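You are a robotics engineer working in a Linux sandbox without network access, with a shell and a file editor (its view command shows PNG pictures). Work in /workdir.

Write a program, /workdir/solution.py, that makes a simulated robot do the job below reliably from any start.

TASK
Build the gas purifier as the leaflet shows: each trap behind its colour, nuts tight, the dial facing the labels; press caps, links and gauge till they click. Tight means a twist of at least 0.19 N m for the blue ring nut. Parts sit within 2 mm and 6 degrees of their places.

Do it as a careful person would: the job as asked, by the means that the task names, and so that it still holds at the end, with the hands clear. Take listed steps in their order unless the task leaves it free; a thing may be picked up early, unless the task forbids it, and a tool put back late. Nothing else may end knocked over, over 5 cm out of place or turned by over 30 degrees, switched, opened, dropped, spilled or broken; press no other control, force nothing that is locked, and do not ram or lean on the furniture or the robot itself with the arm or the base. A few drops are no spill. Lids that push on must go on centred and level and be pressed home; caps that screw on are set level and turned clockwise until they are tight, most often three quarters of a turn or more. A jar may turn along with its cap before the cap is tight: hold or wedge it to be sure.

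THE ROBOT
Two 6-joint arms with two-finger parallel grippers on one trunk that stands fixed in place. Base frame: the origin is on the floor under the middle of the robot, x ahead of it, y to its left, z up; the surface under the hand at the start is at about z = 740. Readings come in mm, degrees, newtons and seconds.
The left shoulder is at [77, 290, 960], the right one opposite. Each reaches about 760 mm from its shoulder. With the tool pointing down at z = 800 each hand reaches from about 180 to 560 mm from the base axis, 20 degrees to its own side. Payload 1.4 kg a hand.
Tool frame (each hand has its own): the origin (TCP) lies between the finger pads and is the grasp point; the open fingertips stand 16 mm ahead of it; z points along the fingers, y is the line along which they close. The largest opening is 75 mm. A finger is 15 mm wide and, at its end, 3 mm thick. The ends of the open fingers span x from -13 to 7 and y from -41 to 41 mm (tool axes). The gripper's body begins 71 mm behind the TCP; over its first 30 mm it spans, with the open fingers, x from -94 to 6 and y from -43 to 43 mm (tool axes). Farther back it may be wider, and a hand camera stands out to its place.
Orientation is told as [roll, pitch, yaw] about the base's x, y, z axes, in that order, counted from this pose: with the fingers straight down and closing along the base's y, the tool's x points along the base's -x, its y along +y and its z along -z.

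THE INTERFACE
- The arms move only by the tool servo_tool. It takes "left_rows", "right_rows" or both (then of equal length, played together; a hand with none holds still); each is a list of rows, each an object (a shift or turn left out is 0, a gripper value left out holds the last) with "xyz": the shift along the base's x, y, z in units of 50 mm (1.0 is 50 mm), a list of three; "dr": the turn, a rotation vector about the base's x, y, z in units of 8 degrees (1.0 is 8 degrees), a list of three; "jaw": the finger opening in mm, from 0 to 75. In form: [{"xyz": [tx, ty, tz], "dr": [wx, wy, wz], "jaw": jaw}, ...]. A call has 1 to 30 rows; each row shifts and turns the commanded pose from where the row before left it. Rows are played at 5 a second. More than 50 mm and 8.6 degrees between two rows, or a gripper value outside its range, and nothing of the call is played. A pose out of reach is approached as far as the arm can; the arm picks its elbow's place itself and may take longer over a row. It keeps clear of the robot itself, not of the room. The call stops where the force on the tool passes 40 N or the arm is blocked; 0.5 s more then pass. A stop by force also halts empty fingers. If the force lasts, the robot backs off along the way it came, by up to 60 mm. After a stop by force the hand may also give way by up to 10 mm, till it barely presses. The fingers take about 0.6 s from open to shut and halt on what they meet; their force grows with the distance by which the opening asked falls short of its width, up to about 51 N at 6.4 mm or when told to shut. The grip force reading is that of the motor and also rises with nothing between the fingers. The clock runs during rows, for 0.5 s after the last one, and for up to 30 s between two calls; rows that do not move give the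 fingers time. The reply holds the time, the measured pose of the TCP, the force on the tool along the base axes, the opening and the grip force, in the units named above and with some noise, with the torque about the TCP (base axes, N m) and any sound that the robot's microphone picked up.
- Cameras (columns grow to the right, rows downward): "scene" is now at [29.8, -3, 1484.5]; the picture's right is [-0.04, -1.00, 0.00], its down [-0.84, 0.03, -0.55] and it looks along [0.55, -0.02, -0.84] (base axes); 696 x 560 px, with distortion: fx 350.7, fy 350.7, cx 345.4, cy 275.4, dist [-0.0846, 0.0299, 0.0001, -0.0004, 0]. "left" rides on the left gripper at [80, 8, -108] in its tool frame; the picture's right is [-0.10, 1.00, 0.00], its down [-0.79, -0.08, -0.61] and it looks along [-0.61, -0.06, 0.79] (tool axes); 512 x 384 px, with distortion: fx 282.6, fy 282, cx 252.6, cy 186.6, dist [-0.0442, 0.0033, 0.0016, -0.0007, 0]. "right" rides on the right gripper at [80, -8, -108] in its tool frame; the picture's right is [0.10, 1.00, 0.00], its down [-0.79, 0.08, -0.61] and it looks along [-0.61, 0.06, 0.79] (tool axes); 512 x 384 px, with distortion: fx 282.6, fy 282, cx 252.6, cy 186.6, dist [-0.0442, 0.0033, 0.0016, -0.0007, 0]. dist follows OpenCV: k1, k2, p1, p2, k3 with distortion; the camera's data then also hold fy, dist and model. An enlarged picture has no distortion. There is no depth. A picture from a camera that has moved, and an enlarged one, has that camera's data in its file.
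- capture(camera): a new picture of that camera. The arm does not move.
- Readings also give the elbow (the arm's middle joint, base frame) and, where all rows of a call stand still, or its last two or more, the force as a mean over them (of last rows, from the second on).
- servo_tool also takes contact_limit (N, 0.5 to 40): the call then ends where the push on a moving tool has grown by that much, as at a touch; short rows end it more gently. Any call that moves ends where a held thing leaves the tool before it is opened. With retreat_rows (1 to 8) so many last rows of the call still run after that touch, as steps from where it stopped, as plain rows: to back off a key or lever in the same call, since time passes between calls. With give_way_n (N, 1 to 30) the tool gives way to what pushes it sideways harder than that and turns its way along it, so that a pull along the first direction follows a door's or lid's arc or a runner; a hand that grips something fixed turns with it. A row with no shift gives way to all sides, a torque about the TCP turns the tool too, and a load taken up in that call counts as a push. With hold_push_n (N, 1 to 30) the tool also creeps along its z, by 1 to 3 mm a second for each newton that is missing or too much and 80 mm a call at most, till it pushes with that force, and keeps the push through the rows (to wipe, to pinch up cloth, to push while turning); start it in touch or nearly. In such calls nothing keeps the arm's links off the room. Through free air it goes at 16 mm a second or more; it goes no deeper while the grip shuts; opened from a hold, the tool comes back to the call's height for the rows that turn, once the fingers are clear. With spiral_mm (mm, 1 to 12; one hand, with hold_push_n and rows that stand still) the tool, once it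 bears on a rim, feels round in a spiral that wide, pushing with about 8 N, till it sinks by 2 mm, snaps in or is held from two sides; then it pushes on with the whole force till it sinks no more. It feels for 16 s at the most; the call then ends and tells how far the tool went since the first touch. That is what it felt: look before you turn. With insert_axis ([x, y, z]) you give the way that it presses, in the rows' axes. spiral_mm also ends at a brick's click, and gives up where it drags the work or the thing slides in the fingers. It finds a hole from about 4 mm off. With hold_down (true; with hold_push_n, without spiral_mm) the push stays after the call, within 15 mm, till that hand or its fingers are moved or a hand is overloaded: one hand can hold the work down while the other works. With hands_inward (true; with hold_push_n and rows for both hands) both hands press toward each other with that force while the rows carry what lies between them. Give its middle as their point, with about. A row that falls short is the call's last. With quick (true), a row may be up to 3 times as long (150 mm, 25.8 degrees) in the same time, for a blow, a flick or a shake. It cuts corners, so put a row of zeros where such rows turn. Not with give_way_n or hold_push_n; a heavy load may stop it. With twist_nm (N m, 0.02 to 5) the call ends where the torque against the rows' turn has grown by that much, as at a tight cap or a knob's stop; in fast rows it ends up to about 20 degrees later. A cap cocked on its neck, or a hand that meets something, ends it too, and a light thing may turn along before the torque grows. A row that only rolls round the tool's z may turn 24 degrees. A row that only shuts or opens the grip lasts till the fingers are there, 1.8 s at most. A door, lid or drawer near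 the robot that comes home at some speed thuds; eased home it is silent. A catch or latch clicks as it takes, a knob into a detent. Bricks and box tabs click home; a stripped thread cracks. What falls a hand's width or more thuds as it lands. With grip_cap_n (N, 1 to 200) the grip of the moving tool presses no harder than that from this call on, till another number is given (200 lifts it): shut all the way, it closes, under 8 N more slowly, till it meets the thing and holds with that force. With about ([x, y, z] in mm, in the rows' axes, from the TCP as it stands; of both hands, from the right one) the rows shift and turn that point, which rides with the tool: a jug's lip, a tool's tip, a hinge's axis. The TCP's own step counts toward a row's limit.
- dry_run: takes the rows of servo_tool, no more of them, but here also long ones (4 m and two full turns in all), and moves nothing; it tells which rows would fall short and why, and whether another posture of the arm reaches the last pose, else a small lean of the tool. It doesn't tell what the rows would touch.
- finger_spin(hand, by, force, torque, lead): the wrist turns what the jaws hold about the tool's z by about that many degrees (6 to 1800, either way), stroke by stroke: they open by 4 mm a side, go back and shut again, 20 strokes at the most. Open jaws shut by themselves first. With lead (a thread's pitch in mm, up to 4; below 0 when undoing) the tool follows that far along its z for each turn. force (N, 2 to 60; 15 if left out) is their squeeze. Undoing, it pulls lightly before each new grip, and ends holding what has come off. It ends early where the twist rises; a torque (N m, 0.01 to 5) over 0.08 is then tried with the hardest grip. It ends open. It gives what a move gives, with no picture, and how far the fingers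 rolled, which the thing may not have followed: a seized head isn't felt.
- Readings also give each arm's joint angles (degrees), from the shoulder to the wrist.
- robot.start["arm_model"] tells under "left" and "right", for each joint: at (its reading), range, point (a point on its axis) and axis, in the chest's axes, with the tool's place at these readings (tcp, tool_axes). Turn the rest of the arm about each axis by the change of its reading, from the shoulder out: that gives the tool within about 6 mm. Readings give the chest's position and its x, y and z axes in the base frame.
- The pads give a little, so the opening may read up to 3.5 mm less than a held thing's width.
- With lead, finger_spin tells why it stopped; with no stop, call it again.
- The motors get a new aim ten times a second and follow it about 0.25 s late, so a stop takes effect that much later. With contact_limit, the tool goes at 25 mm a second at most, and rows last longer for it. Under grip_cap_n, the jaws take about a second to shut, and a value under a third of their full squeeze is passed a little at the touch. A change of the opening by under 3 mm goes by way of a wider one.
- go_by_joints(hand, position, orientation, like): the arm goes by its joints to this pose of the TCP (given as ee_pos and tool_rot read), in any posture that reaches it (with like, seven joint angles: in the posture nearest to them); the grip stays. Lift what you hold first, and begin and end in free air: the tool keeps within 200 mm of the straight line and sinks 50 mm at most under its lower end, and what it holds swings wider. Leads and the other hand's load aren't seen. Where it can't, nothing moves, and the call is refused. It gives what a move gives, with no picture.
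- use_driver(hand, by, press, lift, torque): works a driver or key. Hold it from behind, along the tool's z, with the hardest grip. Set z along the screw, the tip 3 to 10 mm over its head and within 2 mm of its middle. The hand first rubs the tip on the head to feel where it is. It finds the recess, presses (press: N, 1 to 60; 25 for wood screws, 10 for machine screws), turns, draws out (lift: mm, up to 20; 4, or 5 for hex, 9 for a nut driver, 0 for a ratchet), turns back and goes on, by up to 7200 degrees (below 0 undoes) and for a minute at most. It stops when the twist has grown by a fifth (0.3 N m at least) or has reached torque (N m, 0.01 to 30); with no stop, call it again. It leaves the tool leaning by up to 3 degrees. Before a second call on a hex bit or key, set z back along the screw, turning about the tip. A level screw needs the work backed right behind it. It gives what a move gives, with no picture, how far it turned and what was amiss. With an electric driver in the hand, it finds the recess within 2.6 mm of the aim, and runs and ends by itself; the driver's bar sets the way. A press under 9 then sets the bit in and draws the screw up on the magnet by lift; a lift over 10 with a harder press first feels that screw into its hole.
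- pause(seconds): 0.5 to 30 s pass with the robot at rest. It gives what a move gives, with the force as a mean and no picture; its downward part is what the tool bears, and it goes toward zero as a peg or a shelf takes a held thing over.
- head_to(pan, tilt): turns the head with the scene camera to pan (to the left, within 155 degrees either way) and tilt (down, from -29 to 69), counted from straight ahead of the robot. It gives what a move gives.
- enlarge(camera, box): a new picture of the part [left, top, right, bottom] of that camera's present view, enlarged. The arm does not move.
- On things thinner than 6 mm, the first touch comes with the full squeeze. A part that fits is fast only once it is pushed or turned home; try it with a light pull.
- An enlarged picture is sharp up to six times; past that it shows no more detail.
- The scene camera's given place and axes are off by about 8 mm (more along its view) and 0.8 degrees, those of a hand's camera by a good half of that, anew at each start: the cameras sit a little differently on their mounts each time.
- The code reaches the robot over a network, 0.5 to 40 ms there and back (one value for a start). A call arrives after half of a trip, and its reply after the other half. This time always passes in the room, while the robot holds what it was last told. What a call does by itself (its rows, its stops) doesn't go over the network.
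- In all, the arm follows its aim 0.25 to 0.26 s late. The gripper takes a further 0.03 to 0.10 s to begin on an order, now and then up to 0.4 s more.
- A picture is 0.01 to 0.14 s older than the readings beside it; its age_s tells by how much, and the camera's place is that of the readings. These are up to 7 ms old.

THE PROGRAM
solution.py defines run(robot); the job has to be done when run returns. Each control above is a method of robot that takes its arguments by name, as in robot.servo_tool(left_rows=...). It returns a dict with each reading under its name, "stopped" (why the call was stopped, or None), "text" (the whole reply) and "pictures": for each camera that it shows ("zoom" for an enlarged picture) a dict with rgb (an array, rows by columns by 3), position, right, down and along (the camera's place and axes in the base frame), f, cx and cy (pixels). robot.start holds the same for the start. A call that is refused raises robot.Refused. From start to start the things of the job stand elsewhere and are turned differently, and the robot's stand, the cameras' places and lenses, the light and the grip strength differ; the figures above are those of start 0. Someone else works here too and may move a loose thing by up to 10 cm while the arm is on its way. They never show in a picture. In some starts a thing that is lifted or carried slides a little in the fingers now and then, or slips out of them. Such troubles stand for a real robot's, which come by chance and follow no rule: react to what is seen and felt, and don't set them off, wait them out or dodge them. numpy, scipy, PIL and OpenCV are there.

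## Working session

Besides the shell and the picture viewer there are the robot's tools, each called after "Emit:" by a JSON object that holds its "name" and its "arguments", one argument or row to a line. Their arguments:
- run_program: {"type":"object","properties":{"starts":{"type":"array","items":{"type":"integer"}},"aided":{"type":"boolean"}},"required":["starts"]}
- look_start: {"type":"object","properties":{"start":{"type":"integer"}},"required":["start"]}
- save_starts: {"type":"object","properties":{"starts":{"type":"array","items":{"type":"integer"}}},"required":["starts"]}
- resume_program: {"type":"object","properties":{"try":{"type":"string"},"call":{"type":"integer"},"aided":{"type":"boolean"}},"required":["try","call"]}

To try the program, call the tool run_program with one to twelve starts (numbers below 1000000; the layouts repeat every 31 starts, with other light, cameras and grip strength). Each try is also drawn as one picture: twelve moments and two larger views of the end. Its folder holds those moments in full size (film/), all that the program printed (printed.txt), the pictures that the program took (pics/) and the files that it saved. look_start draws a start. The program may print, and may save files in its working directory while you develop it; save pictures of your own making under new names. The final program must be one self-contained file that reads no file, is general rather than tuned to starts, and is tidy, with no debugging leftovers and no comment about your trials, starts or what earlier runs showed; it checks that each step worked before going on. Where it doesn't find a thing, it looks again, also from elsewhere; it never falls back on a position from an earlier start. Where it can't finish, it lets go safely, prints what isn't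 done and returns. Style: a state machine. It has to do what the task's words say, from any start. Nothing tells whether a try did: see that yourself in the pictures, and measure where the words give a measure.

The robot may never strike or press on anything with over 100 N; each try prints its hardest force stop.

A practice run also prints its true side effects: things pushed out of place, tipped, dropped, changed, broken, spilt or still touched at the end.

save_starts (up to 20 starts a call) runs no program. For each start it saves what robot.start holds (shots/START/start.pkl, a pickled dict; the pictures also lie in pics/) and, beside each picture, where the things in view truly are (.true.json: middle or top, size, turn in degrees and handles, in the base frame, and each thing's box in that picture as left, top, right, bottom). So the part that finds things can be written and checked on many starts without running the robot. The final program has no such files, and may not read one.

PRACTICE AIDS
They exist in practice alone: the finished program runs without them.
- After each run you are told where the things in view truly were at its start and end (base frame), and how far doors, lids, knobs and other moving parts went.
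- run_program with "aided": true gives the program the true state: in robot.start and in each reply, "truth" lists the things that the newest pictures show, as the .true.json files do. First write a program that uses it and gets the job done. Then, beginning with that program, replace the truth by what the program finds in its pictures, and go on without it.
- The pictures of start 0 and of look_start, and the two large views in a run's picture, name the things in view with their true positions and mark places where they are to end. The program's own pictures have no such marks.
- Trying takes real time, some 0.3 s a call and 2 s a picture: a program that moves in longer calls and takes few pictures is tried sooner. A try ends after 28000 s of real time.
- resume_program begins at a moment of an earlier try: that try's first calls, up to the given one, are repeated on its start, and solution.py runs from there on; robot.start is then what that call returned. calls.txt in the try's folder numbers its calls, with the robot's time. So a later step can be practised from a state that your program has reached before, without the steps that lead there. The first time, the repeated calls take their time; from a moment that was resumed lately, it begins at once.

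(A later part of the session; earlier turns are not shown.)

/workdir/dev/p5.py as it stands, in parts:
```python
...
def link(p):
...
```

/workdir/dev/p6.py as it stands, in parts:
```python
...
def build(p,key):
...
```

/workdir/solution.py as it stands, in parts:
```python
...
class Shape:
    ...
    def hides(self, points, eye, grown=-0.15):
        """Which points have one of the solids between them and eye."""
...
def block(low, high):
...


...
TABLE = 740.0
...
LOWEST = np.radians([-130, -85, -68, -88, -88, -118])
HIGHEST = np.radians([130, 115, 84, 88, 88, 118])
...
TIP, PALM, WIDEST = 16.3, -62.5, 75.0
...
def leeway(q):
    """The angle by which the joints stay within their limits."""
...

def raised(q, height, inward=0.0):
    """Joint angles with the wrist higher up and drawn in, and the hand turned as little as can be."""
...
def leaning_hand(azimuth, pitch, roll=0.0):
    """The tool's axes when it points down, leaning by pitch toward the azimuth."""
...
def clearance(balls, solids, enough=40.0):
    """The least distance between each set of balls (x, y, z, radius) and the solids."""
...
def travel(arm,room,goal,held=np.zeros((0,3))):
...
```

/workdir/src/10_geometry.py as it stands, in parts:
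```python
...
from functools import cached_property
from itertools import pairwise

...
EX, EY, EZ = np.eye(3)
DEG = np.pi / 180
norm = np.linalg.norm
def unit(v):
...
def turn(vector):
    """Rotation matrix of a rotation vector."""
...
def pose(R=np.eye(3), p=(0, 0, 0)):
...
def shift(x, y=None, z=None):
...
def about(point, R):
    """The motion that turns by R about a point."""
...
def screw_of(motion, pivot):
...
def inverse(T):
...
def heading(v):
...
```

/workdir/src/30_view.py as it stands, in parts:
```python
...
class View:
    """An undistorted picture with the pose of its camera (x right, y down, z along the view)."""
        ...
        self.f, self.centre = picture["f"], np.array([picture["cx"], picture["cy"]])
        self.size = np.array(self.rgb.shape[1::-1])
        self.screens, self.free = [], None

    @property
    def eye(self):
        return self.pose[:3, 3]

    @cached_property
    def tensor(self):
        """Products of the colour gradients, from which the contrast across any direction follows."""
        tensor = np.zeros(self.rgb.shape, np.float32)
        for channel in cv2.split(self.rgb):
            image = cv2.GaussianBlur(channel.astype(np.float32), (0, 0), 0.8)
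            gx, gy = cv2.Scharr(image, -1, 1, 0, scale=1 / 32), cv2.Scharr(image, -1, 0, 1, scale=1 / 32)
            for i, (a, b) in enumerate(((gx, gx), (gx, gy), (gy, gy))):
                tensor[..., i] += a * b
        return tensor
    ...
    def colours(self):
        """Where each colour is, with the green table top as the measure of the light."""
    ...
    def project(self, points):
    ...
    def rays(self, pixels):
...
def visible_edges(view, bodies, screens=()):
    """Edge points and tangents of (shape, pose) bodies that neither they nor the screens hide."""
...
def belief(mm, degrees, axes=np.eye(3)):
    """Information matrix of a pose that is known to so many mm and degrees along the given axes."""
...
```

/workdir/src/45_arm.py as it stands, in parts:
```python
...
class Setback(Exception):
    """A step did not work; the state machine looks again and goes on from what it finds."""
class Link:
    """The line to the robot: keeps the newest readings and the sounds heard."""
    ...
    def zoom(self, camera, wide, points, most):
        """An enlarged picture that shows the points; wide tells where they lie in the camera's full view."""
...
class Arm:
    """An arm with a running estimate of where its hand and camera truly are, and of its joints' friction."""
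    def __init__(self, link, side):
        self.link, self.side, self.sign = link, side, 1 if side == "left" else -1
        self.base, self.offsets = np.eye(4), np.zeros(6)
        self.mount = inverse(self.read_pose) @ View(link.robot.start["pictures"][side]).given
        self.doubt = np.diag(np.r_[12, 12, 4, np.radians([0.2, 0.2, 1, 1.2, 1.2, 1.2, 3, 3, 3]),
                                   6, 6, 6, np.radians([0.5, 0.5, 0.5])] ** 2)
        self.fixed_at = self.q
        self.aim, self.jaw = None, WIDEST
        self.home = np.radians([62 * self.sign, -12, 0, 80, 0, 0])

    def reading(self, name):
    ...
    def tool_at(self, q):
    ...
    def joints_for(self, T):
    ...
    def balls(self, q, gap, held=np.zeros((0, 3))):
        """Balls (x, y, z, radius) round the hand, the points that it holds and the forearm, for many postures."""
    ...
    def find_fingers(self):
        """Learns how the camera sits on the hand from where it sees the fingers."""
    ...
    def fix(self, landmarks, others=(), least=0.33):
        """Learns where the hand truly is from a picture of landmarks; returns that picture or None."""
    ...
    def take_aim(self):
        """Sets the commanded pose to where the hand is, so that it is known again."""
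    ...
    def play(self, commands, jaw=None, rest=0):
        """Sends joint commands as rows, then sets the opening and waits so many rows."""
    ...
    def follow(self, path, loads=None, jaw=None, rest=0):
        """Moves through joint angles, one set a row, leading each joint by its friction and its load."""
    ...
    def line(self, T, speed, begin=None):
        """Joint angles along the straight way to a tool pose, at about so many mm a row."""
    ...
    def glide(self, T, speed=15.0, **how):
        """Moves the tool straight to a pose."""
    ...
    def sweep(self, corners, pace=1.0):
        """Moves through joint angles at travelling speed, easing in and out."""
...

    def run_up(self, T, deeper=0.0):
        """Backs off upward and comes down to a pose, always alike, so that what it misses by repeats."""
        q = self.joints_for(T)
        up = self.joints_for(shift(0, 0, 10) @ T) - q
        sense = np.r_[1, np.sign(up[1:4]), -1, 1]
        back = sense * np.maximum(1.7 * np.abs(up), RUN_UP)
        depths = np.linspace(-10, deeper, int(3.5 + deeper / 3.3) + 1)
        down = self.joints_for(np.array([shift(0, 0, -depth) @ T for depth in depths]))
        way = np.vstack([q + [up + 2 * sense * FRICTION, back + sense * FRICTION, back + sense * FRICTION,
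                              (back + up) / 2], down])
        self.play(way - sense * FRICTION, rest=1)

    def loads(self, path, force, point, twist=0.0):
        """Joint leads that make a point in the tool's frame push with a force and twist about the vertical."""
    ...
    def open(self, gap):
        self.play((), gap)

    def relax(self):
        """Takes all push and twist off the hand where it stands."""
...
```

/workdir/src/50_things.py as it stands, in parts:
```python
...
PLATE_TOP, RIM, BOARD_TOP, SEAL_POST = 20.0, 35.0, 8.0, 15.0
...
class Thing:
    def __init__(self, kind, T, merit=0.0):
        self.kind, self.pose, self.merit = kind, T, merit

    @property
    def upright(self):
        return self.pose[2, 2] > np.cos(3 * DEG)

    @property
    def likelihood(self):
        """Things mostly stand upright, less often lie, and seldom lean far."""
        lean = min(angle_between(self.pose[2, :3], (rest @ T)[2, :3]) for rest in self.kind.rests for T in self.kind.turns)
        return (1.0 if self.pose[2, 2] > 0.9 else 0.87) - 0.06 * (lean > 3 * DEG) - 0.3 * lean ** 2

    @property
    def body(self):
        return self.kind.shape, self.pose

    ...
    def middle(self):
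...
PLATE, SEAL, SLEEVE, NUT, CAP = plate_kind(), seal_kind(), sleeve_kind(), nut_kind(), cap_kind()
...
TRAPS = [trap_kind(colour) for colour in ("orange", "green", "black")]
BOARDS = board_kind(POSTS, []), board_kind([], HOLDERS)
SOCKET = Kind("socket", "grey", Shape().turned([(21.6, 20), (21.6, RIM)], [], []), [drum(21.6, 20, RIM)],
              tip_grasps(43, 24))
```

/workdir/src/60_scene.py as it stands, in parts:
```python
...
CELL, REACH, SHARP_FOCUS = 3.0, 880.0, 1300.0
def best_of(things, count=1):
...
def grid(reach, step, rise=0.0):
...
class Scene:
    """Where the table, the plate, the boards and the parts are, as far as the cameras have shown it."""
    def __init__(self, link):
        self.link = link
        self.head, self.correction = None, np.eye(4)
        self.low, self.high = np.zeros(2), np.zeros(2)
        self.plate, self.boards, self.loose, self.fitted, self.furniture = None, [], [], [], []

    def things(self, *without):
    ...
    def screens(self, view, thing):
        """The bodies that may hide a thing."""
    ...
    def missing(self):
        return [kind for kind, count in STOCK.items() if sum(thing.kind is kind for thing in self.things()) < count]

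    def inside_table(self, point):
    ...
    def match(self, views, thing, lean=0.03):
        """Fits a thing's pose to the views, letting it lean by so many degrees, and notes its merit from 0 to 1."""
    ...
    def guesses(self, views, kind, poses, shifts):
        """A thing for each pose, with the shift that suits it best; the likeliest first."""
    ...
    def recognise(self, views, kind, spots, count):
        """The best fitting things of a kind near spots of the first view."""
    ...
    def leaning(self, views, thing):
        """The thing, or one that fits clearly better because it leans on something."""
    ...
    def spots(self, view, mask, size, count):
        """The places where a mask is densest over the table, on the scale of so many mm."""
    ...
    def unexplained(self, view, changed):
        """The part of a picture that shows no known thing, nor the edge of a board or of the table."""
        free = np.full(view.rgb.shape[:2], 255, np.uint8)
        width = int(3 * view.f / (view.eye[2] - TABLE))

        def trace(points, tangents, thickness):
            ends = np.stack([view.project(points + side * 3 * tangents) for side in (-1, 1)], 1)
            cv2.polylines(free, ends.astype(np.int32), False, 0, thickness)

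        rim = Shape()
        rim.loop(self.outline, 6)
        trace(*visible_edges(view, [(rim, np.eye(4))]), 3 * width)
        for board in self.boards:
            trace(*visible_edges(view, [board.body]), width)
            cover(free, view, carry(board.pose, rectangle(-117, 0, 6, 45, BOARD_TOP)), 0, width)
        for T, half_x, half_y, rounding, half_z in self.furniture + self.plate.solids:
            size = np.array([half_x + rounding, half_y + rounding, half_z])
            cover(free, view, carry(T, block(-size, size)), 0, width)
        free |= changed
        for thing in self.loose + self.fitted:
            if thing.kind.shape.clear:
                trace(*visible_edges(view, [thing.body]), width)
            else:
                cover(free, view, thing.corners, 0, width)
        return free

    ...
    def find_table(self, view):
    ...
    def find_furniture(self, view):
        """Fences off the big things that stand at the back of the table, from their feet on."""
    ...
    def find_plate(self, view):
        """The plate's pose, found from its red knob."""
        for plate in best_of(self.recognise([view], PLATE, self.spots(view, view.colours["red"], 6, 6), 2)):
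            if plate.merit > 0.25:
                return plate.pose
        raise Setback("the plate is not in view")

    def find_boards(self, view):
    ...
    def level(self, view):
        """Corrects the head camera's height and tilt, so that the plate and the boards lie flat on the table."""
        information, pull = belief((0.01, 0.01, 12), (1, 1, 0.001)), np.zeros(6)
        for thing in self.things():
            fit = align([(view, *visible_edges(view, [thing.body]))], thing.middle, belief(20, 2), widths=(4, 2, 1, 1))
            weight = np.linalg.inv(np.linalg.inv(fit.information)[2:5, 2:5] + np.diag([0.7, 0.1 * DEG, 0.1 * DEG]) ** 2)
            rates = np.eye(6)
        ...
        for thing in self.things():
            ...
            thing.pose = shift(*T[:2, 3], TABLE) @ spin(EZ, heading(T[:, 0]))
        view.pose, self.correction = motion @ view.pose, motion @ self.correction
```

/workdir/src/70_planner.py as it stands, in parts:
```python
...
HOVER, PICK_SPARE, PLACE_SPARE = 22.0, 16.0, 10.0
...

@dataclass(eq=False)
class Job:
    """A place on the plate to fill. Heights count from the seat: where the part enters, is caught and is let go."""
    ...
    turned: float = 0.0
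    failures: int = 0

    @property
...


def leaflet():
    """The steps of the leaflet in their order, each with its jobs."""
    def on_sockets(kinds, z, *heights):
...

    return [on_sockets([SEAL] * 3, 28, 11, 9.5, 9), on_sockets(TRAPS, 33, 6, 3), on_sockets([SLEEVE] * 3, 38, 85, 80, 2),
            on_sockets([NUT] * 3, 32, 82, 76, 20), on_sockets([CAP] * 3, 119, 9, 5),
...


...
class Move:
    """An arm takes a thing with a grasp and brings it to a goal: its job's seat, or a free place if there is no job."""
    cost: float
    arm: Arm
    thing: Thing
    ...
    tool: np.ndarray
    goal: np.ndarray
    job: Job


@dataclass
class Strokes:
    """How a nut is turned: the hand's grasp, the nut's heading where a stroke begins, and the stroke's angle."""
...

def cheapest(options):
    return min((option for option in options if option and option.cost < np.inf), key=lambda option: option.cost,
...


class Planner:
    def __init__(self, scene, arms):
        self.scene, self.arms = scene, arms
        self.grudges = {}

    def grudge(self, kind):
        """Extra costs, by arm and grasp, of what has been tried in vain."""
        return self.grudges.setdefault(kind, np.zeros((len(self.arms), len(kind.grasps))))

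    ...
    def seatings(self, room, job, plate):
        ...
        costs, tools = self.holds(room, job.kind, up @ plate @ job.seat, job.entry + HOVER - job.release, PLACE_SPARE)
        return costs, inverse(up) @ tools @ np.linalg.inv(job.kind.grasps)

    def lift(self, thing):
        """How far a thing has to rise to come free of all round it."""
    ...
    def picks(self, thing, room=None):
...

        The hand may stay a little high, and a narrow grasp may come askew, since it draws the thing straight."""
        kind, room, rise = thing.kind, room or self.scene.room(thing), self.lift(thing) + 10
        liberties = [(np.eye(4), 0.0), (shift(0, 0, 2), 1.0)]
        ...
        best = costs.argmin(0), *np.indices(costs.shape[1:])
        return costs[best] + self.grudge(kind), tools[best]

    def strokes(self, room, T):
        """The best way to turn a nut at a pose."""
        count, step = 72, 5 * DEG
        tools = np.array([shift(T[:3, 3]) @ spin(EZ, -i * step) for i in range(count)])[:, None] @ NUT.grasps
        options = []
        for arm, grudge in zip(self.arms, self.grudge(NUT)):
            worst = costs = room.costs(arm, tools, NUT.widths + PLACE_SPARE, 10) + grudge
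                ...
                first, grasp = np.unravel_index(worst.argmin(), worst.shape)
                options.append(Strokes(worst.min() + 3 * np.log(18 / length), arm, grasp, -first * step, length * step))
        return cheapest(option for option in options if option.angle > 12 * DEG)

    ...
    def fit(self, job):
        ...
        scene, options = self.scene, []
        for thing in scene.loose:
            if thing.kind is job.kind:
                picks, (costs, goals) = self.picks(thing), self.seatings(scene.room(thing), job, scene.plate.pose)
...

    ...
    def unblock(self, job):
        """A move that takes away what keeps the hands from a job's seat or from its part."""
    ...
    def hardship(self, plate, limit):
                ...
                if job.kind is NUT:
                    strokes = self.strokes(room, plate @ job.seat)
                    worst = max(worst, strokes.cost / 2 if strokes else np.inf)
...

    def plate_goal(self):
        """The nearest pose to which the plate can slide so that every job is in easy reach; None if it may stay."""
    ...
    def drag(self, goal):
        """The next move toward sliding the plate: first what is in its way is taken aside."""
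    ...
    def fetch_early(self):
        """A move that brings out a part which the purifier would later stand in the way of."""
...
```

```bash
cd /workdir && df -h . | tail -1 && python3 - <<'E'
p='src/60_scene.py';s=open(p).read()
s=s.replace('self.head, self.correction = None, np.eye(4)','self.head, self.view, self.earlier, self.correction = None, None, None, np.eye(4)').replace('self.low, self.high = np.zeros(2), np.zeros(2)','self.outline, self.low, self.high = np.zeros((4, 3)), np.zeros(2), np.zeros(2)')
s=s.replace('''        view.pose, self.correction = motion @ view.pose, motion @ self.correction
''','''        view.pose, self.correction = motion @ view.pose, motion @ self.correction

    # ---- the head camera

    def photograph(self, screens=()):
        """Takes a sharp picture of the table, put together from enlarged parts."""
        head, scale = self.head, SHARP_FOCUS / self.head.f
        area = head.project(block((*self.low, TABLE), (REACH, self.high[1], TABLE + 70))).clip(0, head.size - 1)
        first, span = area.min(0), np.ptp(area, axis=0)
        counts = np.ceil(span * scale / (0.85 * head.size))
        middles = first + span * (np.argwhere(np.ones(counts.astype(int))) + 0.5) / counts
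        tiles = [self.link.zoom("scene", head.pose, [head.eye + 100 * ray], scale) for ray in head.rays(middles)]
        width, height = (span * scale).astype(int) // 2 * 2
        right, down, along, position = head.given[:3].T
        cx, cy = (head.centre - first) * scale
        self.view = view = View(dict(rgb=np.zeros((height, width, 3), np.uint8), f=SHARP_FOCUS, cx=cx, cy=cy,
                                     right=right, down=down, along=along, position=position))
        for tile in [head] + tiles:
            warp = view.lens @ view.given[:3, :3].T @ tile.given[:3, :3] @ np.linalg.inv(tile.lens)
            cv2.warpPerspective(tile.rgb, warp, (width, height), view.rgb, cv2.INTER_CUBIC, cv2.BORDER_TRANSPARENT)
        view.pose, view.screens = head.pose, list(screens)
        return view

    def survey(self):
        """Finds the table and all that is big on it."""
        self.link.call("head_to", pan=0, tilt=58)
        self.head, self.correction = self.link.zoom("scene", np.eye(4), [EZ], 1), np.eye(4)
        self.plate, self.boards, self.furniture = None, [], []
        self.find_table(self.head)
        view = self.photograph()
        self.plate = Thing(PLATE, self.find_plate(view))
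        self.level(view)
        self.find_boards(view)
        self.level(view)
        self.head.pose = self.correction @ self.head.given
        self.find_table(self.head)
        self.find_furniture(self.head)

    def update(self, screens):
        """Looks whether all is still where it was, and searches for what is not."""
        view, plate = self.photograph(screens), self.plate
        before = plate.pose
        plate.pose = self.guesses([view], PLATE, [before], grid(30, 2))[0].pose
        if self.match([view], plate).merit < 0.27:
            plate.pose = before
            plate.pose = self.find_plate(view)
        for thing in self.fitted:
            thing.pose = plate.pose @ inverse(before) @ thing.pose
        if min((self.match([view], board).merit for board in self.boards), default=0) < 0.15:
            self.boards = []
            self.find_boards(view)
        self.loose = [thing for thing in self.loose if self.still_there(view, thing)]
        small = cv2.blur(view.rgb, (5, 5))[::2, ::2]
        changed = cv2.absdiff(small, small if self.earlier is None else self.earlier).max(2) > 14
        changed = cv2.morphologyEx(np.uint8(255) * changed, cv2.MORPH_OPEN, np.ones((3, 3)))
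        self.search(view, cv2.resize(cv2.dilate(changed, np.ones((11, 11))), view.size, interpolation=cv2.INTER_NEAREST))
        if self.earlier is None or not self.missing():
            self.earlier = small.copy()

    def still_there(self, view, thing):
        """Checks a loose thing against a new picture and follows a small move; a hidden one counts as there."""
        seen = [len(visible_edges(view, [thing.body], screens)[0]) for screens in (self.screens(view, thing), ())]
        if seen[0] < max(0.4 * seen[1], 40):
            return True
        before, pixel = thing.pose, view.project(thing.middle)
        self.match([view], thing)
        if norm(view.project(thing.middle) - pixel) < 2 and not thing.upright:
            thing.pose = before
        return thing.merit > 0.2

    # ---- a hand's camera

    def reconsider(self, view, thing):
        """Settles how a thing lies, from the head's picture and a hand's together."""
        views = [self.view, view]
        self.loose.remove(thing)
        found = self.recognise(views, thing.kind, [self.view.project(thing.middle)], 1) + [self.match(views, copy(thing))]
        best = self.leaning(views, best_of(found)[0])
        self.loose.append(thing)
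        thing.pose = min((best.pose @ T for T in thing.kind.turns), key=lambda T: norm(T[:3, :3] - thing.pose[:3, :3]))
        thing.merit = best.merit
''')
s=s.replace('''        free |= changed
''','''        free |= changed
        pixels = np.argwhere(free[4::8, 4::8])[:, ::-1] * 8 + 4
        for shape, T in view.screens:
            ends = carry(inverse(T), view.eye + 2000 * view.rays(pixels))
            for col, row in pixels[shape.hides(ends, carry(inverse(T), view.eye), 2)]:
                free[row - 4:row + 4, col - 4:col + 4] = 0
''')
s=s.replace('''        for plate in best_of(self.recognise([view], PLATE, self.spots(view, view.colours["red"], 6, 6), 2)):
            if plate.merit > 0.25:
                return plate.pose
        raise Setback("the plate is not in view")''','''        bare = copy(self)
        bare.plate, bare.boards, bare.fitted = None, [], []
        for plate in best_of(bare.recognise([view], PLATE, self.spots(view, view.colours["red"], 6, 8), 2)):
            if plate.merit > 0.22:
                return plate.pose
        raise Setback("the plate is not in view")''')
open(p,'w').write(s)
p='src/30_view.py';s=open(p).read()
s=s.replace('''    @cached_property
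    def tensor''','''    @property
    def lens(self):
        return np.array([[self.f, 0, self.centre[0]], [0, self.f, self.centre[1]], [0, 0, 1]])

    @cached_property
    def tensor''')
open(p,'w').write(s)
p='src/45_arm.py';s=open(p).read()
s=s.replace('''        self.base, self.offsets = np.eye(4), np.zeros(6)
        self.mount = inverse(self.read_pose) @ View(link.robot.start["pictures"][side]).given
        self.doubt = np.diag(np.r_[12, 12, 4, np.radians([0.2, 0.2, 1, 1.2, 1.2, 1.2, 3, 3, 3]),
                                   6, 6, 6, np.radians([0.5, 0.5, 0.5])] ** 2)
        self.fixed_at = self.q
        self.aim, self.jaw = None, WIDEST
        self.home = np.radians([62 * self.sign, -12, 0, 80, 0, 0])
''','''        self.given_mount = inverse(self.read_pose) @ View(link.robot.start["pictures"][side]).given
        self.aim, self.jaw = None, WIDEST
        self.home = np.radians([62 * self.sign, -12, 0, 80, 0, 0])
        self.forget()

    def forget(self):
        """Goes back to the readings as they are, with their full doubt."""
        self.base, self.offsets, self.mount, self.fixed_at = np.eye(4), np.zeros(6), self.given_mount, self.q
        self.doubt = np.diag(np.r_[12, 12, 4, np.radians([0.2, 0.2, 1, 1.2, 1.2, 1.2, 3, 3, 3]),
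                                   6, 6, 6, np.radians([0.5, 0.5, 0.5])] ** 2)
''')
s=s.replace('''    def run_up(self''','''    def travel(self, room, goal, held=np.zeros((0, 3))):
        """Goes to joint angles over the lowest way that keeps clear of the room."""
        begin = self.q
        ends = self.tool_at(np.array([begin, goal]))[:, :3, 3]
        ways = []
        for level, inward in product(TABLE + np.array([0, 80, 120, 160, 200, 250, 300]), (0, 70)):
            corners = [raised(q, level - p[2], inward) if level > p[2] else q for q, p in zip((begin, goal), ends)]
            way = np.vstack([np.linspace(a, b, n) for a, b, n in zip([begin] + corners, corners + [goal], (8, 30, 8))])
            free = clearance(self.balls(way, self.gap, held), room.floors + room.solids)
            away = norm(self.tool_at(way)[:, None, :2, 3] - ends[:, :2], axis=2)
            lack = np.max(np.minimum((free[[0, -1]] - 3 + 0.2 * away).min(1), 22) - free)
            ways.append((max(lack, 0) + 0.002 * level, free.min() - min(free[0], free[-1], 0), corners))
            if lack <= 0:
                break
        _, spare, corners = min(ways, key=lambda way: way[0])
        if spare < -4:
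            raise Setback("no free way for the arm")
        self.sweep(corners + [goal])

    def above(self, T, height):
        """Joint angles for a tool pose that is raised by a height, or for the nearest that the arm can take."""
        q = self.joints_for(shift(0, 0, height) @ T)
        return q if leeway(q) > DEG else np.clip(raised(self.joints_for(T), height), LOWEST + DEG, HIGHEST - DEG)

    def rise(self, height):
        """Goes straight up."""
        T = self.tool
        self.follow([self.above(T, level) for level in np.linspace(0, height, int(height / 10) + 2)[1:]])

    def park(self, room):
        if norm(self.q - self.home) > 8 * DEG:
            self.travel(room, self.home)

    def run_up(self''')
s=s.replace('''        self.play((), gap)
''','''        self.play((), gap, rest=1)
''')
open(p,'w').write(s)
p='src/10_geometry.py';s=open(p).read();s=s.replace('import pairwise','import pairwise, product');open(p,'w').write(s)
p='src/70_planner.py';s=open(p).read()
s=s.replace('''    def grudge(self, kind):
        """Extra costs, by arm and grasp, of what has been tried in vain."""
        return self.grudges.setdefault(kind,''','''    def grudge(self, kind, deed):
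        """Extra costs, by arm and grasp, of what has been tried in vain."""
        return self.grudges.setdefault((kind, deed),''').replace('self.grudges = {}','self.grudges, self.carried = {}, None')
s=s.replace('return costs, inverse(up) @ tools @ np.linalg.inv(job.kind.grasps)','return costs + self.grudge(job.kind, "fit"), inverse(up) @ tools @ np.linalg.inv(job.kind.grasps)').replace('self.grudge(kind), tools','self.grudge(kind, "take"), tools').replace('self.grudge(NUT))','self.grudge(NUT, "turn"))')
s=s.replace('''        kind, room, rise = thing.kind, room or''','''        if self.carried:
            costs = np.full((len(self.arms), len(thing.kind.grasps)), np.inf)
            if thing is self.carried.thing:
                costs[self.arms.index(self.carried.arm), self.carried.grasp] = 0
            return costs, np.broadcast_to(self.carried.tool, costs.shape + (4, 4))
        kind, room, rise = thing.kind, room or''')
s=s.replace('''        for thing in scene.loose:
            if thing.kind is job.kind:''','''        for thing in [self.carried.thing] if self.carried else scene.loose:
            if thing.kind is job.kind:''')
s=s.replace('on_sockets([SEAL] * 3, 28, 11, 9.5, 9)','on_sockets([SEAL] * 3, 28, 10, 10, 9)')
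open(p,'w').write(s)
p='src/60_scene.py';s=open(p).read()
s=s.replace('''if sum(thing.kind is kind for thing in self.things()) < count]''','''
                if sum(thing.kind is kind for thing in self.things() + self.held) < count]''').replace('STOCK.items() \n','STOCK.items()\n')
s=s.replace('self.plate, self.boards, self.loose, self.fitted, self.furniture = None, [], [], [], []','self.plate, self.boards, self.furniture = None, [], []\n        self.loose, self.held, self.fitted = [], [], []')
open(p,'w').write(s)
E
cat > src/80_builder.py <<'E'


# ---------------------------------------------------------------- the state machine

THREAD, NUT_TRAVEL, TIGHT = 1.5, 4.5, 0.5
MOST_SETBACKS, MOST_MOVES = 12, 14


class State(Enum):
    SURVEY = auto()
    LOOK = auto()
    CALIBRATE = auto()
    CHOOSE = auto()
    SEARCH = auto()
    APPROACH = auto()
    GRASP = auto()
    SLIDE = auto()
    CARRY = auto()
    SET_DOWN = auto()
    INSERT = auto()
    PRESS = auto()
    RELEASE = auto()
    CHECK = auto()
    TIGHTEN = auto()
    RECOVER = auto()
    FINISH = auto()
    END = auto()


DEEDS = {State.APPROACH: "take", State.GRASP: "take", State.CARRY: "fit", State.INSERT: "fit", State.PRESS: "fit",
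         State.CHECK: "fit", State.TIGHTEN: "turn"}


def way_out(tool):
    """The direction nearest to straight up in which open fingers come off a thing."""
    return unit(EZ - tool[2, 1] * tool[:3, 1])


def round_about(thing, factor):
    return thing.middle + factor * (thing.corners - thing.middle)


class Builder:
    """Builds the purifier. Each state is the method of its name, which returns the next state or raises a Setback."""

    def __init__(self, robot):
        self.link = Link(robot)
        self.arms = [Arm(self.link, side) for side in ("left", "right")]
        self.scene = Scene(self.link)
        self.planner = Planner(self.scene, self.arms)
        self.steps = leaflet()
        self.unsure, self.prepared, self.plate_goal = list(self.arms), False, None
        self.move, self.grip, self.bias = None, np.eye(4), np.zeros(3)
        self.setbacks, self.moves, self.trouble = 0, 0, ""

    def run(self, state=State.SURVEY):
        while state is not State.END:
            try:
                state = getattr(self, state.name.lower())()
            except Setback as setback:
                state = self.note(state, setback)

    def note(self, state, setback):
        """Counts a setback and makes the grasp that led to it dearer."""
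        self.setbacks, self.trouble = self.setbacks + 1, str(setback)
        if state in DEEDS:
            move = self.move
            self.planner.grudge(move.thing.kind, DEEDS[state])[self.arms.index(move.arm), move.grasp] += 0.6
        return State.RECOVER if self.setbacks < 2 * MOST_SETBACKS else State.FINISH

    def pending(self):
        """The jobs of the leaflet's first unfinished step: one that is begun first, then the farthest."""
        jobs = next(filter(None, ([job for job in step if not job.done] for step in self.steps)), [])
        return sorted(jobs, key=lambda job: (not job.thing, -(self.scene.plate.pose @ job.seat)[0, 3]))

    def complete(self, job):
        job.done, self.setbacks, self.moves = True, 0, 0
        self.planner.grudges.clear()
        return State.LOOK

    # ---- what is in the hand

    @property
    def load(self):
        """The held thing, at the pose that follows from the hand's."""
        thing = self.move.thing
        thing.pose = self.move.arm.tool @ self.grip
        return thing

    def hold(self, move):
        self.planner.carried, self.scene.held = move, [move.thing] if move else []

    def gripping(self):
        return -5 < self.move.arm.gap - self.move.thing.kind.widths[self.move.grasp] < 2 and self.move.arm.gap > 3

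    def see_load(self, view, prior):
        """Measures how the held thing sits in the fingers."""
        tool = self.move.arm.tool
        edges = visible_edges(view, [self.load.body], self.scene.screens(view, self.load))
        fit = seek([(view, *edges)], carry(tool, 9 * EZ), belief(*prior, tool[:3, :3]))
        if fit.score > 0.2:
            self.grip = inverse(tool) @ fit.motion @ tool @ self.grip
        return fit.score > 0.2

    def miss(self):
        """By how much the held thing is off its goal, as the hand's camera sees it: a shift and a turn."""
        arm, scene = self.move.arm, self.scene
        if not self.gripping():
            raise Setback(f"the {self.load.kind.name} has slipped")
        view = arm.fix(scene.landmarks(*scene.loose, *scene.boards) if self.move.job else scene.landmarks(), [self.load.body])
        if view:
            self.see_load(view, ((1.5, 0.3, 1.5), (1, 1.5, 0.3)))
        elif self.move.job:
            raise Setback("the plate is not where it was")
        return screw_of(self.load.pose @ inverse(self.move.goal), self.move.goal[:3, 3])

    def tool_for(self, height):
        """The tool's pose that brings the held thing to a height above its goal."""
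        return shift(self.bias + height * EZ) @ self.move.goal @ inverse(self.grip)

    def push(self, force):
        """Presses the held thing down with a force."""
        arm = self.move.arm
        path = [arm.joints_for(shift(0, 0, -1) @ arm.tool)] * 3
        arm.follow(path, arm.loads(path, -force * EZ, carry(self.grip, 5 * EZ)), rest=1)

    def let_go(self, spare, height):
        arm = self.move.arm
        arm.relax()
        arm.open(arm.gap + 1 + spare)
        self.hold(None)
        arm.glide(shift(12 * way_out(arm.tool)) @ arm.tool, 6)
        arm.rise(height - 12)

    def view_from(self, arm, point, distance, elevation, aside):
        """Turns a hand's camera on a point, from as near to the given distance and direction as it can."""
        azimuth, room = heading(point - arm.root) + aside * arm.sign * DEG, self.scene.room()
        axes = leaning_hand(azimuth, (70 - elevation) * DEG)
        sight = turn(azimuth * EZ) @ turn(elevation * DEG * EY) @ EX
        for extra in range(0, 200, 20):
            T = shift(point - distance * sight + extra * EZ - carry(axes, arm.mount[:3, 3])) @ axes
            q = np.clip(arm.joints_for(T), LOWEST + 5 * DEG, HIGHEST - 5 * DEG)
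            if clearance(arm.balls(q, arm.gap), room.floors + room.solids) > 35:
                break
        arm.travel(room, q)
        arm.play((), rest=1)
        return arm.fix(self.scene.landmarks())

    # ---- states

    def survey(self):
        for arm in self.arms:
            arm.sweep([arm.home])
        self.scene.survey()
        return State.LOOK

    def look(self):
        scene, carried = self.scene, self.planner.carried
        if carried:
            carried.arm.travel(scene.room(), carried.arm.above(carried.tool, 130), carry(self.grip, carried.thing.kind.corners))
        for arm in () if carried else self.arms:
            arm.park(scene.room())
        scene.update(carried.arm.screens() if carried else ())
        return State.CALIBRATE if self.unsure and not carried else State.CHOOSE

    def calibrate(self):
        """Learns where an arm's hand truly is, from views of the plate and of the board on its side."""
        arm, plate = self.unsure[0], self.scene.plate
        board = min(self.scene.boards + [plate], key=lambda thing: norm(thing.middle - arm.root))
        arm.forget()
        arm.open(WIDEST)
        swerve = 12 * np.sin(2.0 * self.setbacks)
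        fingers, found = arm.find_fingers(), []
        for thing, *where in ((plate, 340, 62, 0), (board, 300, 66, 20), (board, 280, 42, -25), (plate, 270, 45, -25),
                              (plate, 260, 55, 30)):
            found.append(self.view_from(arm, thing.middle, *np.add(where, (0, 0, swerve))))
            fingers = fingers or arm.find_fingers()
        if not (fingers and sum(map(bool, found)) >= 4):
            raise Setback(f"the {arm.side} hand's camera does not find the plate")
        self.unsure.remove(arm)
        arm.park(self.scene.room())
        return State.CALIBRATE if self.unsure else State.CHOOSE

    def choose(self):
        planner, jobs = self.planner, self.pending()
        self.moves += 1
        spent = self.setbacks >= MOST_SETBACKS or self.moves > MOST_MOVES + self.setbacks
        if planner.carried:
            thing = planner.carried.thing
            move = planner.fit(jobs[0]) if thing.kind is jobs[0].kind and self.prepared and not spent else None
            move = move or planner.aside(thing, [])
            if not move:
                raise Setback(f"no place for the {thing.kind.name} is in reach")
            self.move = move
            return State.CARRY
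        if not jobs or spent:
            return State.FINISH
        move = None if self.prepared else self.preparation()
        for job in jobs:
            if job.thing and not move:
                move = planner.tighten(job)
            move = move or (None if job.thing else planner.fit(job))
        if not move and any(job.kind in self.scene.missing() for job in jobs):
            return State.SEARCH
        move = move or planner.unblock(jobs[0])
        if not move:
            raise Setback(f"no hand can get at the {jobs[0].kind.name}")
        self.move, move.arm.aim = move, None
        return State.TIGHTEN if move.stroke else State.APPROACH

    def preparation(self):
        """Before the build: slides the plate into easy reach, and brings out parts that would get shut in."""
        if self.plate_goal is None:
            self.plate_goal = self.planner.plate_goal()
        move = (self.plate_goal is not None and self.planner.drag(self.plate_goal)) or self.planner.fetch_early()
        self.prepared = not move or self.moves > MOST_MOVES - 5
        return move

    def search(self):
        """Looks for missing parts with the hands' cameras, from several sides."""
        scene = self.scene
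        count = len(scene.loose)
        for arm in self.arms:
            places = [scene.plate.middle + (x, 60 * arm.sign, 0) for x in (80, -60)]
            for place, aside in product(places + [(x, 380 * arm.sign, TABLE) for x in (450, 650)], (-30, 30)):
                view = self.view_from(arm, np.array(place), 260, 58, aside)
                scene.search(view or arm.look(), least=0.3)
                if len(scene.loose) > count:
                    return State.LOOK
            arm.park(scene.room())
        raise Setback("not found: " + ", ".join(kind.name for kind in scene.missing()))

    def approach(self):
        """Brings the open hand over a thing and measures it from there."""
        scene, move = self.scene, self.move
        arm, thing, kind = move.arm, move.thing, move.thing.kind
        height = 40 + max(thing.corners[:, 2].max() - move.tool[2, 3] - 10, 0)
        arm.open(kind.widths[move.grasp] + PICK_SPARE)
        arm.travel(scene.room(), arm.above(move.tool, height))
        arm.play((), rest=1)
        wide, before = arm.fix(scene.landmarks()), thing.pose
        if kind is SOCKET:
            if not wide:
                raise Setback("the plate is not where it was")
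            return State.GRASP
        if not thing.examined and not (thing.upright and thing.merit > 0.4):
            scene.reconsider(arm.look(round_about(thing, 2), 1.4), thing)
            thing.examined = True
            if thing.merit > 0.2 and norm(screw_of(thing.pose @ inverse(before), thing.middle) / np.repeat([6, 8 * DEG], 3)) > 1:
                return State.LOOK
        view = arm.look(round_about(thing, 1.5))
        prior = belief((3, 3, 1.2), (0.3, 0.3, 0.1 if kind.round else 5) if thing.upright else 2.5)
        fit = seek([(view, *visible_edges(view, [thing.body], scene.screens(view, thing)))], thing.middle, prior)
        if fit.score < 0.25:
            scene.loose.remove(thing)
            raise Setback(f"the {kind.name} is not where it was")
        thing.pose = fit.motion @ thing.pose
        move.tool = thing.pose @ inverse(before) @ move.tool
        return State.GRASP

    def grasp(self):
        move = self.move
        arm, thing = move.arm, move.thing
        if abs(move.tool[2, 1]) > 0.2:
            arm.glide(shift(18 * way_out(move.tool)) @ move.tool, 10)
        arm.glide(move.tool, 10, rest=1)
        landed = inverse(arm.tool) @ move.tool
        arm.open(0)
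        if not self.gripping():
            raise Setback(f"the fingers missed the {thing.kind.name}")
        self.grip = shift(landed[0, 3], 0, landed[2, 3]) @ inverse(thing.kind.grasps[move.grasp])
        if thing.kind is SOCKET:
            return State.SLIDE
        height = self.planner.lift(thing)
        self.scene.loose.remove(thing)
        self.hold(move)
        arm.rise(height)
        return State.CARRY

    def slide(self):
        """Drags the plate by a socket."""
        arm = self.move.arm
        goal = self.move.goal @ inverse(self.scene.plate.pose) @ arm.tool
        for force in (8, 9, 10, 11, 12, 13):
            way = goal[:3, 3] - arm.tool[:3, 3]
            if norm(way) < 8:
                break
            path = arm.line(goal, 4)
            arm.follow(path, arm.loads(path, force * unit(way), 13 * EZ), rest=1)
        self.let_go(PICK_SPARE, 45)
        self.plate_goal = None
        return State.LOOK

    def carry(self):
        move = self.move
        self.hold(move)
        self.bias = np.zeros(3)
        corners = carry(self.grip, move.thing.kind.corners)
        move.arm.travel(self.scene.room(), move.arm.above(self.tool_for(move.job.entry if move.job else 0), HOVER), corners)
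        move.arm.play((), rest=1)
        if not self.see_load(move.arm.look(round_about(self.load, 1.3)), ((2.5, 0.5, 2.5), (1.5, 4, 0.7))):
            raise Setback(f"the {move.thing.kind.name} does not sit in the fingers as it should")
        self.miss()
        return State.INSERT if move.job else State.SET_DOWN

    def set_down(self):
        arm, thing = self.move.arm, self.move.thing
        arm.run_up(self.tool_for(6))
        lean = self.miss()[3:] * (1, 1, 0)
        arm.run_up(about(self.move.goal[:3, 3], turn(-lean)) @ self.tool_for(6), 9)
        self.miss()
        T = self.load.pose
        self.let_go(PICK_SPARE + 6, 45 + max(thing.corners[:, 2].max() - arm.tool[2, 3] - 10, 0))
        thing.pose, thing.examined = shift(*(T - self.move.goal)[:2, 3], 0) @ self.move.goal, False
        self.scene.loose.append(thing)
        return State.LOOK

    def insert(self):
        """Dabs the part at its seat, correcting what the camera sees it miss by, till it goes in."""
        arm, job = self.move.arm, self.move.job
        self.link.sounds.clear()
        for attempt in range(12):
            probe = max(attempt - 4, 0) ** 0.5 * 0.7 * np.array([np.cos(2.4 * attempt), np.sin(2.4 * attempt), 0])
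            arm.run_up(shift(probe) @ self.tool_for(job.entry + 4), 7 + job.entry - job.caught if attempt else 0)
            miss = self.miss()
            if attempt and miss[2] < job.caught and norm(miss[:2]) < (0.5 + 0.15 * attempt if job.kind is SEAL else 3):
                break
            self.bias[:2] -= (0.5 if attempt else 0.8) * (miss[:2] - probe[:2])
            if not attempt:
                self.bias[2] -= 0.7 * (miss[2] - job.entry - 4)
        else:
            raise Setback(f"the {job.kind.name} does not go in")
        if job.caught - job.release > 8:
            arm.glide(self.tool_for(job.release), 6, rest=1)
        return State.PRESS if job.clicks else State.RELEASE

    def press(self):
        for force in (3, 5, 7, 9, 12, 15, 18, 20):
            self.push(force)
            if any("snap" in sound or "click" in sound for sound in self.link.sounds):
                return State.RELEASE
        raise Setback(f"the {self.move.job.kind.name} does not click")

    def release(self):
        self.let_go(PLACE_SPARE + 2, 40)
        return State.CHECK

    def check(self):
        """Looks whether the part that was let go sits at its seat."""
        scene, move = self.scene, self.move
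        arm, job, thing = move.arm, move.job, move.thing
        thing.pose = move.goal
        arm.play((), rest=1)
        arm.fix(scene.landmarks(*scene.loose, *scene.boards), [thing.body])
        view = arm.look(round_about(thing, 1.5))
        fit = seek([(view, *visible_edges(view, [thing.body], scene.screens(view, thing)))], move.goal[:3, 3],
                   belief((0.3, 0.3, 3), (3, 3, 0.1 if job.kind.round else 3)))
        off = screw_of(fit.motion, move.goal[:3, 3])
        if not job.clicks and (fit.score < 0.2 or off[2] > 4 or norm(off[3:]) > 8 * DEG):
            raise Setback(f"the {job.kind.name} does not sit at its seat")
        job.thing = thing
        scene.fitted.append(thing)
        return State.LOOK if job.kind is NUT else self.complete(job)

    def tighten(self):
        """Turns a nut clockwise, stroke by stroke, till it resists at the beginning of a stroke."""
        scene, move = self.scene, self.move
        arm, job, nut = move.arm, move.job, move.thing
        opening, landmarks = NUT.widths[move.grasp] + PLACE_SPARE + 2, scene.landmarks(nut, *scene.loose, *scene.boards)

        def tool(angle):
            return shift(0, 0, nut.pose[2, 3] - move.goal[2, 3]) @ about(nut.middle, turn(-angle * EZ)) @ move.tool

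        def swing_round(begin, end):
            angles = np.linspace(begin, end, int(abs(end - begin) / (7 * DEG)) + 2)[1:]
            arm.follow(arm.joints_for(np.array([tool(angle) for angle in angles])))

        angle = move.stroke / 2
        arm.open(opening)
        arm.travel(scene.room(), arm.above(tool(angle), 110))
        for height in (30, 0):
            if not arm.fix(landmarks, [nut.body]) and not height:
                raise Setback("the plate is not where it was")
            arm.glide(shift(0, 0, height) @ tool(angle), 10, rest=1)
        resisted = 0
        while resisted < 2:
            if job.turned > 2 * np.pi * (NUT_TRAVEL / THREAD + 2 + self.setbacks):
                raise Setback("the nut does not get tight")
            swing_round(angle, 0)
            arm.open(0)
            if not self.gripping():
                raise Setback("the fingers missed the nut")
            angle, twist = 0.0, 0.0
            while angle < move.stroke and twist < TIGHT:
                step = min((4 if twist > TIGHT / 2 or resisted else 10) * DEG, move.stroke - angle + 1e-9)
                swing_round(angle, angle + step)
                angle, twist = angle + step, arm.reading("moment")[2]
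            job.turned += angle
            resisted = resisted + 1 if twist >= TIGHT else 0
            nut.pose[2, 3] = TABLE + job.seat[2, 3] - min(THREAD * job.turned / (2 * np.pi), NUT_TRAVEL)
            arm.follow([arm.q] * (3 if resisted else 1), jaw=opening)
        swing_round(angle, move.stroke / 2)
        arm.rise(110)
        return self.complete(job)

    def recover(self):
        """Takes the strain off the arms, lets go of what is not carried, and backs away upward."""
        if not self.scene.furniture and not self.scene.loose and not self.scene.fitted:
            return State.SURVEY if self.setbacks < 3 else State.FINISH
        for arm in self.arms:
            if norm(arm.q - arm.home) > 8 * DEG:
                arm.take_aim()
                if self.planner.carried and not self.gripping():
                    self.hold(None)
                if not self.planner.carried and not arm.jaw:
                    arm.open(max(arm.gap, self.move.thing.kind.widths[self.move.grasp]) + PLACE_SPARE)
                arm.rise(np.clip(TABLE + (230 if self.planner.carried else 150) - arm.tool[2, 3], 10, 130))
        return State.LOOK

    def finish(self):
        """Leaves the hands empty and clear, and tells what is not done."""
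        try:
            if self.planner.carried:
                arm = self.move.arm
                arm.glide(shift(0, 0, TABLE + BOARD_TOP - self.load.corners[:, 2].min()) @ arm.tool, 8)
                self.let_go(PICK_SPARE, 60)
            for arm in self.arms if self.scene.plate else ():
                arm.park(self.scene.room())
        except Setback as setback:
            print(f"The hands could not be taken clear: {setback}.")
        left = [job.kind.name for step in self.steps for job in step if not job.done]
        print(f"Not done: {', '.join(left)}. Last trouble: {self.trouble}." if left else "The purifier is built.")
        return State.END


def run(robot):
    cv2.setNumThreads(1)
    Builder(robot).run()
E
python3 - <<'E'
p='/workdir/src/70_planner.py';s=open(p).read()
a=s.index('@dataclass\nclass Strokes');b=s.index('def cheapest');s=s[:a]+s[b:]
s=s.replace('''    goal: np.ndarray
    job: Job
''','''    goal: np.ndarray
    job: Job
    stroke: float = 0.0
''').replace('''or a free place if there is no job."""''','''or a free place if there is no job.

    With a stroke, it turns the thing at its goal instead, by that angle at a time."""''').replace('    failures: int = 0\n','')
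s=s.replace('''    def strokes(self, room, T):
        """The best way to turn a nut at a pose."""
        count, step = 72, 5 * DEG
''','''    def tighten(self, job, room=None, plate=None):
        """The best way to turn a nut at its seat."""
        room, plate = room or self.scene.room(job.thing), self.scene.plate.pose if plate is None else plate
        count, step, T = 72, 5 * DEG, shift(0, 0, -3) @ plate @ job.seat
''')
s=s.replace('''                options.append(Strokes(worst.min() + 3 * np.log(18 / length), arm, grasp, -first * step, length * step))
        return cheapest(option for option in options if option.angle > 12 * DEG)''','''                options.append(Move(worst.min() + 3 * np.log(18 / length), arm, job.thing, grasp, tools[first, grasp], T,
                                    job, length * step))
        return cheapest(option for option in options if option.stroke > 12 * DEG)''').replace('self.strokes(room, plate @ job.seat)','self.tighten(job, room, plate)')
open(p,'w').write(s)
p='/workdir/src/50_things.py';s=open(p).read();s=s.replace('self.kind, self.pose, self.merit = kind, T, merit','self.kind, self.pose, self.merit, self.examined = kind, T, merit, False');open(p,'w').write(s)
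E
cat > dev/hook.py <<'E'


# ======== development hooks (not part of the final program)
import pickle,time,traceback,resource,sys,os
np.set_printoptions(precision=1,suppress=True,linewidth=200)
_f=open('log.txt','w');_N=dict(calls=0,pic=0,state='',fit=None,sight=None)
def log(*a): print(*[f'{x:.2f}' if isinstance(x,(float,np.floating)) else x for x in a],file=_f,flush=True)
def sd(d): return f'{d[:3]}{d[3:]/DEG}'
def pitch_of(T): return int(round(np.arccos(np.clip(-T[2,2],-1,1))/DEG))
def tilt_of(T): return int(round(np.arccos(np.clip(T[2,2],-1,1))/DEG))
def shot(v,pts,tag,k=1.5):
    im=cv2.resize(v.rgb,None,fx=k,fy=k,interpolation=cv2.INTER_CUBIC)
    for u,w in np.clip((v.project(pts)+.5)*k-.5,-99,9999): cv2.circle(im,(int(u*16),int(w*16)),9,(255,255,0),-1,cv2.LINE_AA,4)
    _N['pic']+=1;os.makedirs('v',exist_ok=True);cv2.imwrite(f'v/{_N["pic"]:03d}_{_N["state"]}_{tag}.jpg',im[...,::-1],[1,85]);return f'#{_N["pic"]}'
def patch(cls):
    def deco(fn):
        old=getattr(cls,fn.__name__);setattr(cls,fn.__name__,lambda *a,**k:fn(old,*a,**k))
    return deco
@patch(Link)
def call(old,s,name,**k):
    _N['calls']+=1;r=old(s,name,**k)
    for l in r['text'].splitlines():
        if l.startswith('heard'): log('  !',l)
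    if r['stopped']: log('  ! STOP',r['stopped'])
    for a in('left','right'):
        F=norm(r.get(a+'_ft_force',[0]))
        if F>16 and name=='servo_tool' and a+'_rows' in k and _N['state'] not in('press','slide'): log('  ! force',a,r[a+'_ft_force'])
    return r
_seek=seek
def seek(sightings,pivot,prior,count=3):
    f=_seek(sightings,pivot,prior,count);who=sys._getframe(1).f_code.co_name;v,P,_=sightings[0];P=carry(f.motion,P)
    if who=='absorb' and sys._getframe(3).f_code.co_name=='miss' and f.score>.4: _N['fit']=f'fix{f.score:.2f}/{f.count}';return f
    n=shot(v,P,who);txt=f'{n} {who} {f.score:.2f}/{f.count} {sd(screw_of(f.motion,pivot))}'
    if who=='see_load' and sys._getframe(2).f_code.co_name=='miss': _N['fit']=f'{_N["fit"]} {n} load{f.score:.2f}/{f.count}'
    else: log('  ',txt)
    return f
def true_of(b,T,kind):
    c=carry(T,kind.middle);tr=b.link.readings.get('truth',[]);ts=[t for t in tr if all(w in t['name'] for w in kind.name.split()) and ('cap' in t['name'])==(kind is CAP)];p=[t for t in tr if 'plate' in t['name']]
    if not ts or not p: return ''
    M=b.scene.plate.pose@inverse(pose(turn(EZ*p[0]['yaw']*DEG),p[0]['centre'][:2]+[740]));t=min(ts,key=lambda t:norm(carry(M,t['centre'])-c));return f'true{carry(M,t["centre"])-c}{t["tilt"]}'
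@patch(Builder)
def miss(old,b):
    d=old(b);log('   miss',sd(d),_N['fit'],'F',b.move.arm.reading('ft_force'),true_of(b,b.load.pose,b.load.kind));return d
@patch(Builder)
def note(old,b,state,e): log('SETBACK',state.name,e);return old(b,state,e)
@patch(Scene)
def update(old,s,screens):
    was=list(s.loose);P=s.plate.pose;old(s,screens);d=screw_of(s.plate.pose@inverse(P),s.plate.middle)
    ch=[f'-{t.kind.name}({t.merit:.2f})' for t in was if t not in s.loose]+[f'+{t.kind.name}{t.middle.round()}/{tilt_of(t.pose)}({t.merit:.2f})' for t in s.loose if t not in was]
    log('   plate',s.plate.merit,sd(d) if norm(d[:3])>1 or abs(d[5])>.01 else '',*ch,'MISSING'*bool(s.missing()),*[k.name for k in s.missing()],shot(s.view,visible_edges(s.view,s.landmarks())[0],'head',1))
@patch(Scene)
def reconsider(old,s,v,t):
    a=f'{t.middle}/{tilt_of(t.pose)}({t.merit:.2f})';old(s,v,t);log('   reconsider',a,f'{t.middle}/{tilt_of(t.pose)}({t.merit:.2f})',shot(v,visible_edges(v,[t.body])[0],'recon'))
def _ids(link): return {**{k:v for k,v in globals().items() if isinstance(v,(type,Kind))},**{f'T{i}':k for i,k in enumerate([*TRAPS,*BOARDS])},'link':link}
def save(b):
    ids={id(v):k for k,v in _ids(b.link).items()};v,b.scene.view=b.scene.view,None;os.makedirs('s',exist_ok=True)
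    for k in('tensor','field','colours'): b.scene.head.__dict__.pop(k,0)
    class P(pickle.Pickler):
        def persistent_id(s,o): return ids.get(id(o))
    with open(f's/{_N["calls"]}.pkl','wb') as f: P(f).dump((b,_N['state']))
    b.scene.view=v
def restore(path,link):
    ids=_ids(link)
    class U(pickle.Unpickler):
        def persistent_load(s,k): return ids[k]
    return U(open(path,'rb')).load()
def _wrap(name):
    old=getattr(Builder,name)
    def new(b):
        _N['state']=name;log(name.upper(),f'c{_N["calls"]} t{b.link.readings["time"]:.0f}')
        if name in('look','carry'): save(b)
        if name=='choose' and STOP(b): return State.END
        r=old(b);m=b.move
        if name=='choose' and r in(State.APPROACH,State.CARRY,State.TIGHTEN): log('MOVE',m.thing.kind.name,m.arm.side,f'cost{m.cost:.1f} g{m.grasp}',m.thing.middle.round(),f'p{pitch_of(m.tool)}>{pitch_of(m.goal@m.thing.kind.grasps[m.grasp])}','seat' if m.job else 'table',m.goal[:3,3].round(),f'stroke{m.stroke/DEG:.0f}'*bool(m.stroke))
        if name=='grasp': log('   gap',m.arm.gap)
        if name=='tighten': log('   turned',m.job.turned/DEG,true_of(b,m.thing.pose,NUT))
        if name=='calibrate': log('  ',*[a.offsets/DEG for a in b.arms])
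        return r
    setattr(Builder,name,new)
for _s in State:
    if _s is not State.END: _wrap(_s.name.lower())
STOP=lambda b:False
RESUME=None
def run(robot):
    cv2.setNumThreads(1)
    try:
        if RESUME:
            robot.start['pictures']={c:robot.capture(camera=c)['pictures'][c] for c in('left','right','scene')}
            b,st=restore(RESUME,Link(robot));_N['calls']=int(RESUME.split('/')[-1][:-4])+3;b.run(State[st.upper()])
        else: Builder(robot).run()
    except Exception: log('CRASH',traceback.format_exc()[-900:])
    log('END cpu',time.process_time(),'MB',resource.getrusage(0).ru_maxrss//1024)
E
cat > mk <<'E'
#!/bin/sh
# mk [extra python line]: dev build; "mk final": clean build
cd /workdir; if [ "$1" = final ]; then cat src/[0-9]*.py > solution.py; else (cat src/[0-9]*.py dev/hook.py; echo "$1") > solution.py; fi; python3 -m py_compile solution.py
E
chmod +x mk; ./mk 'STOP=lambda b:b.setbacks>3'
```

```text
/dev/vda        252G  2.7G   79G   4% /
```

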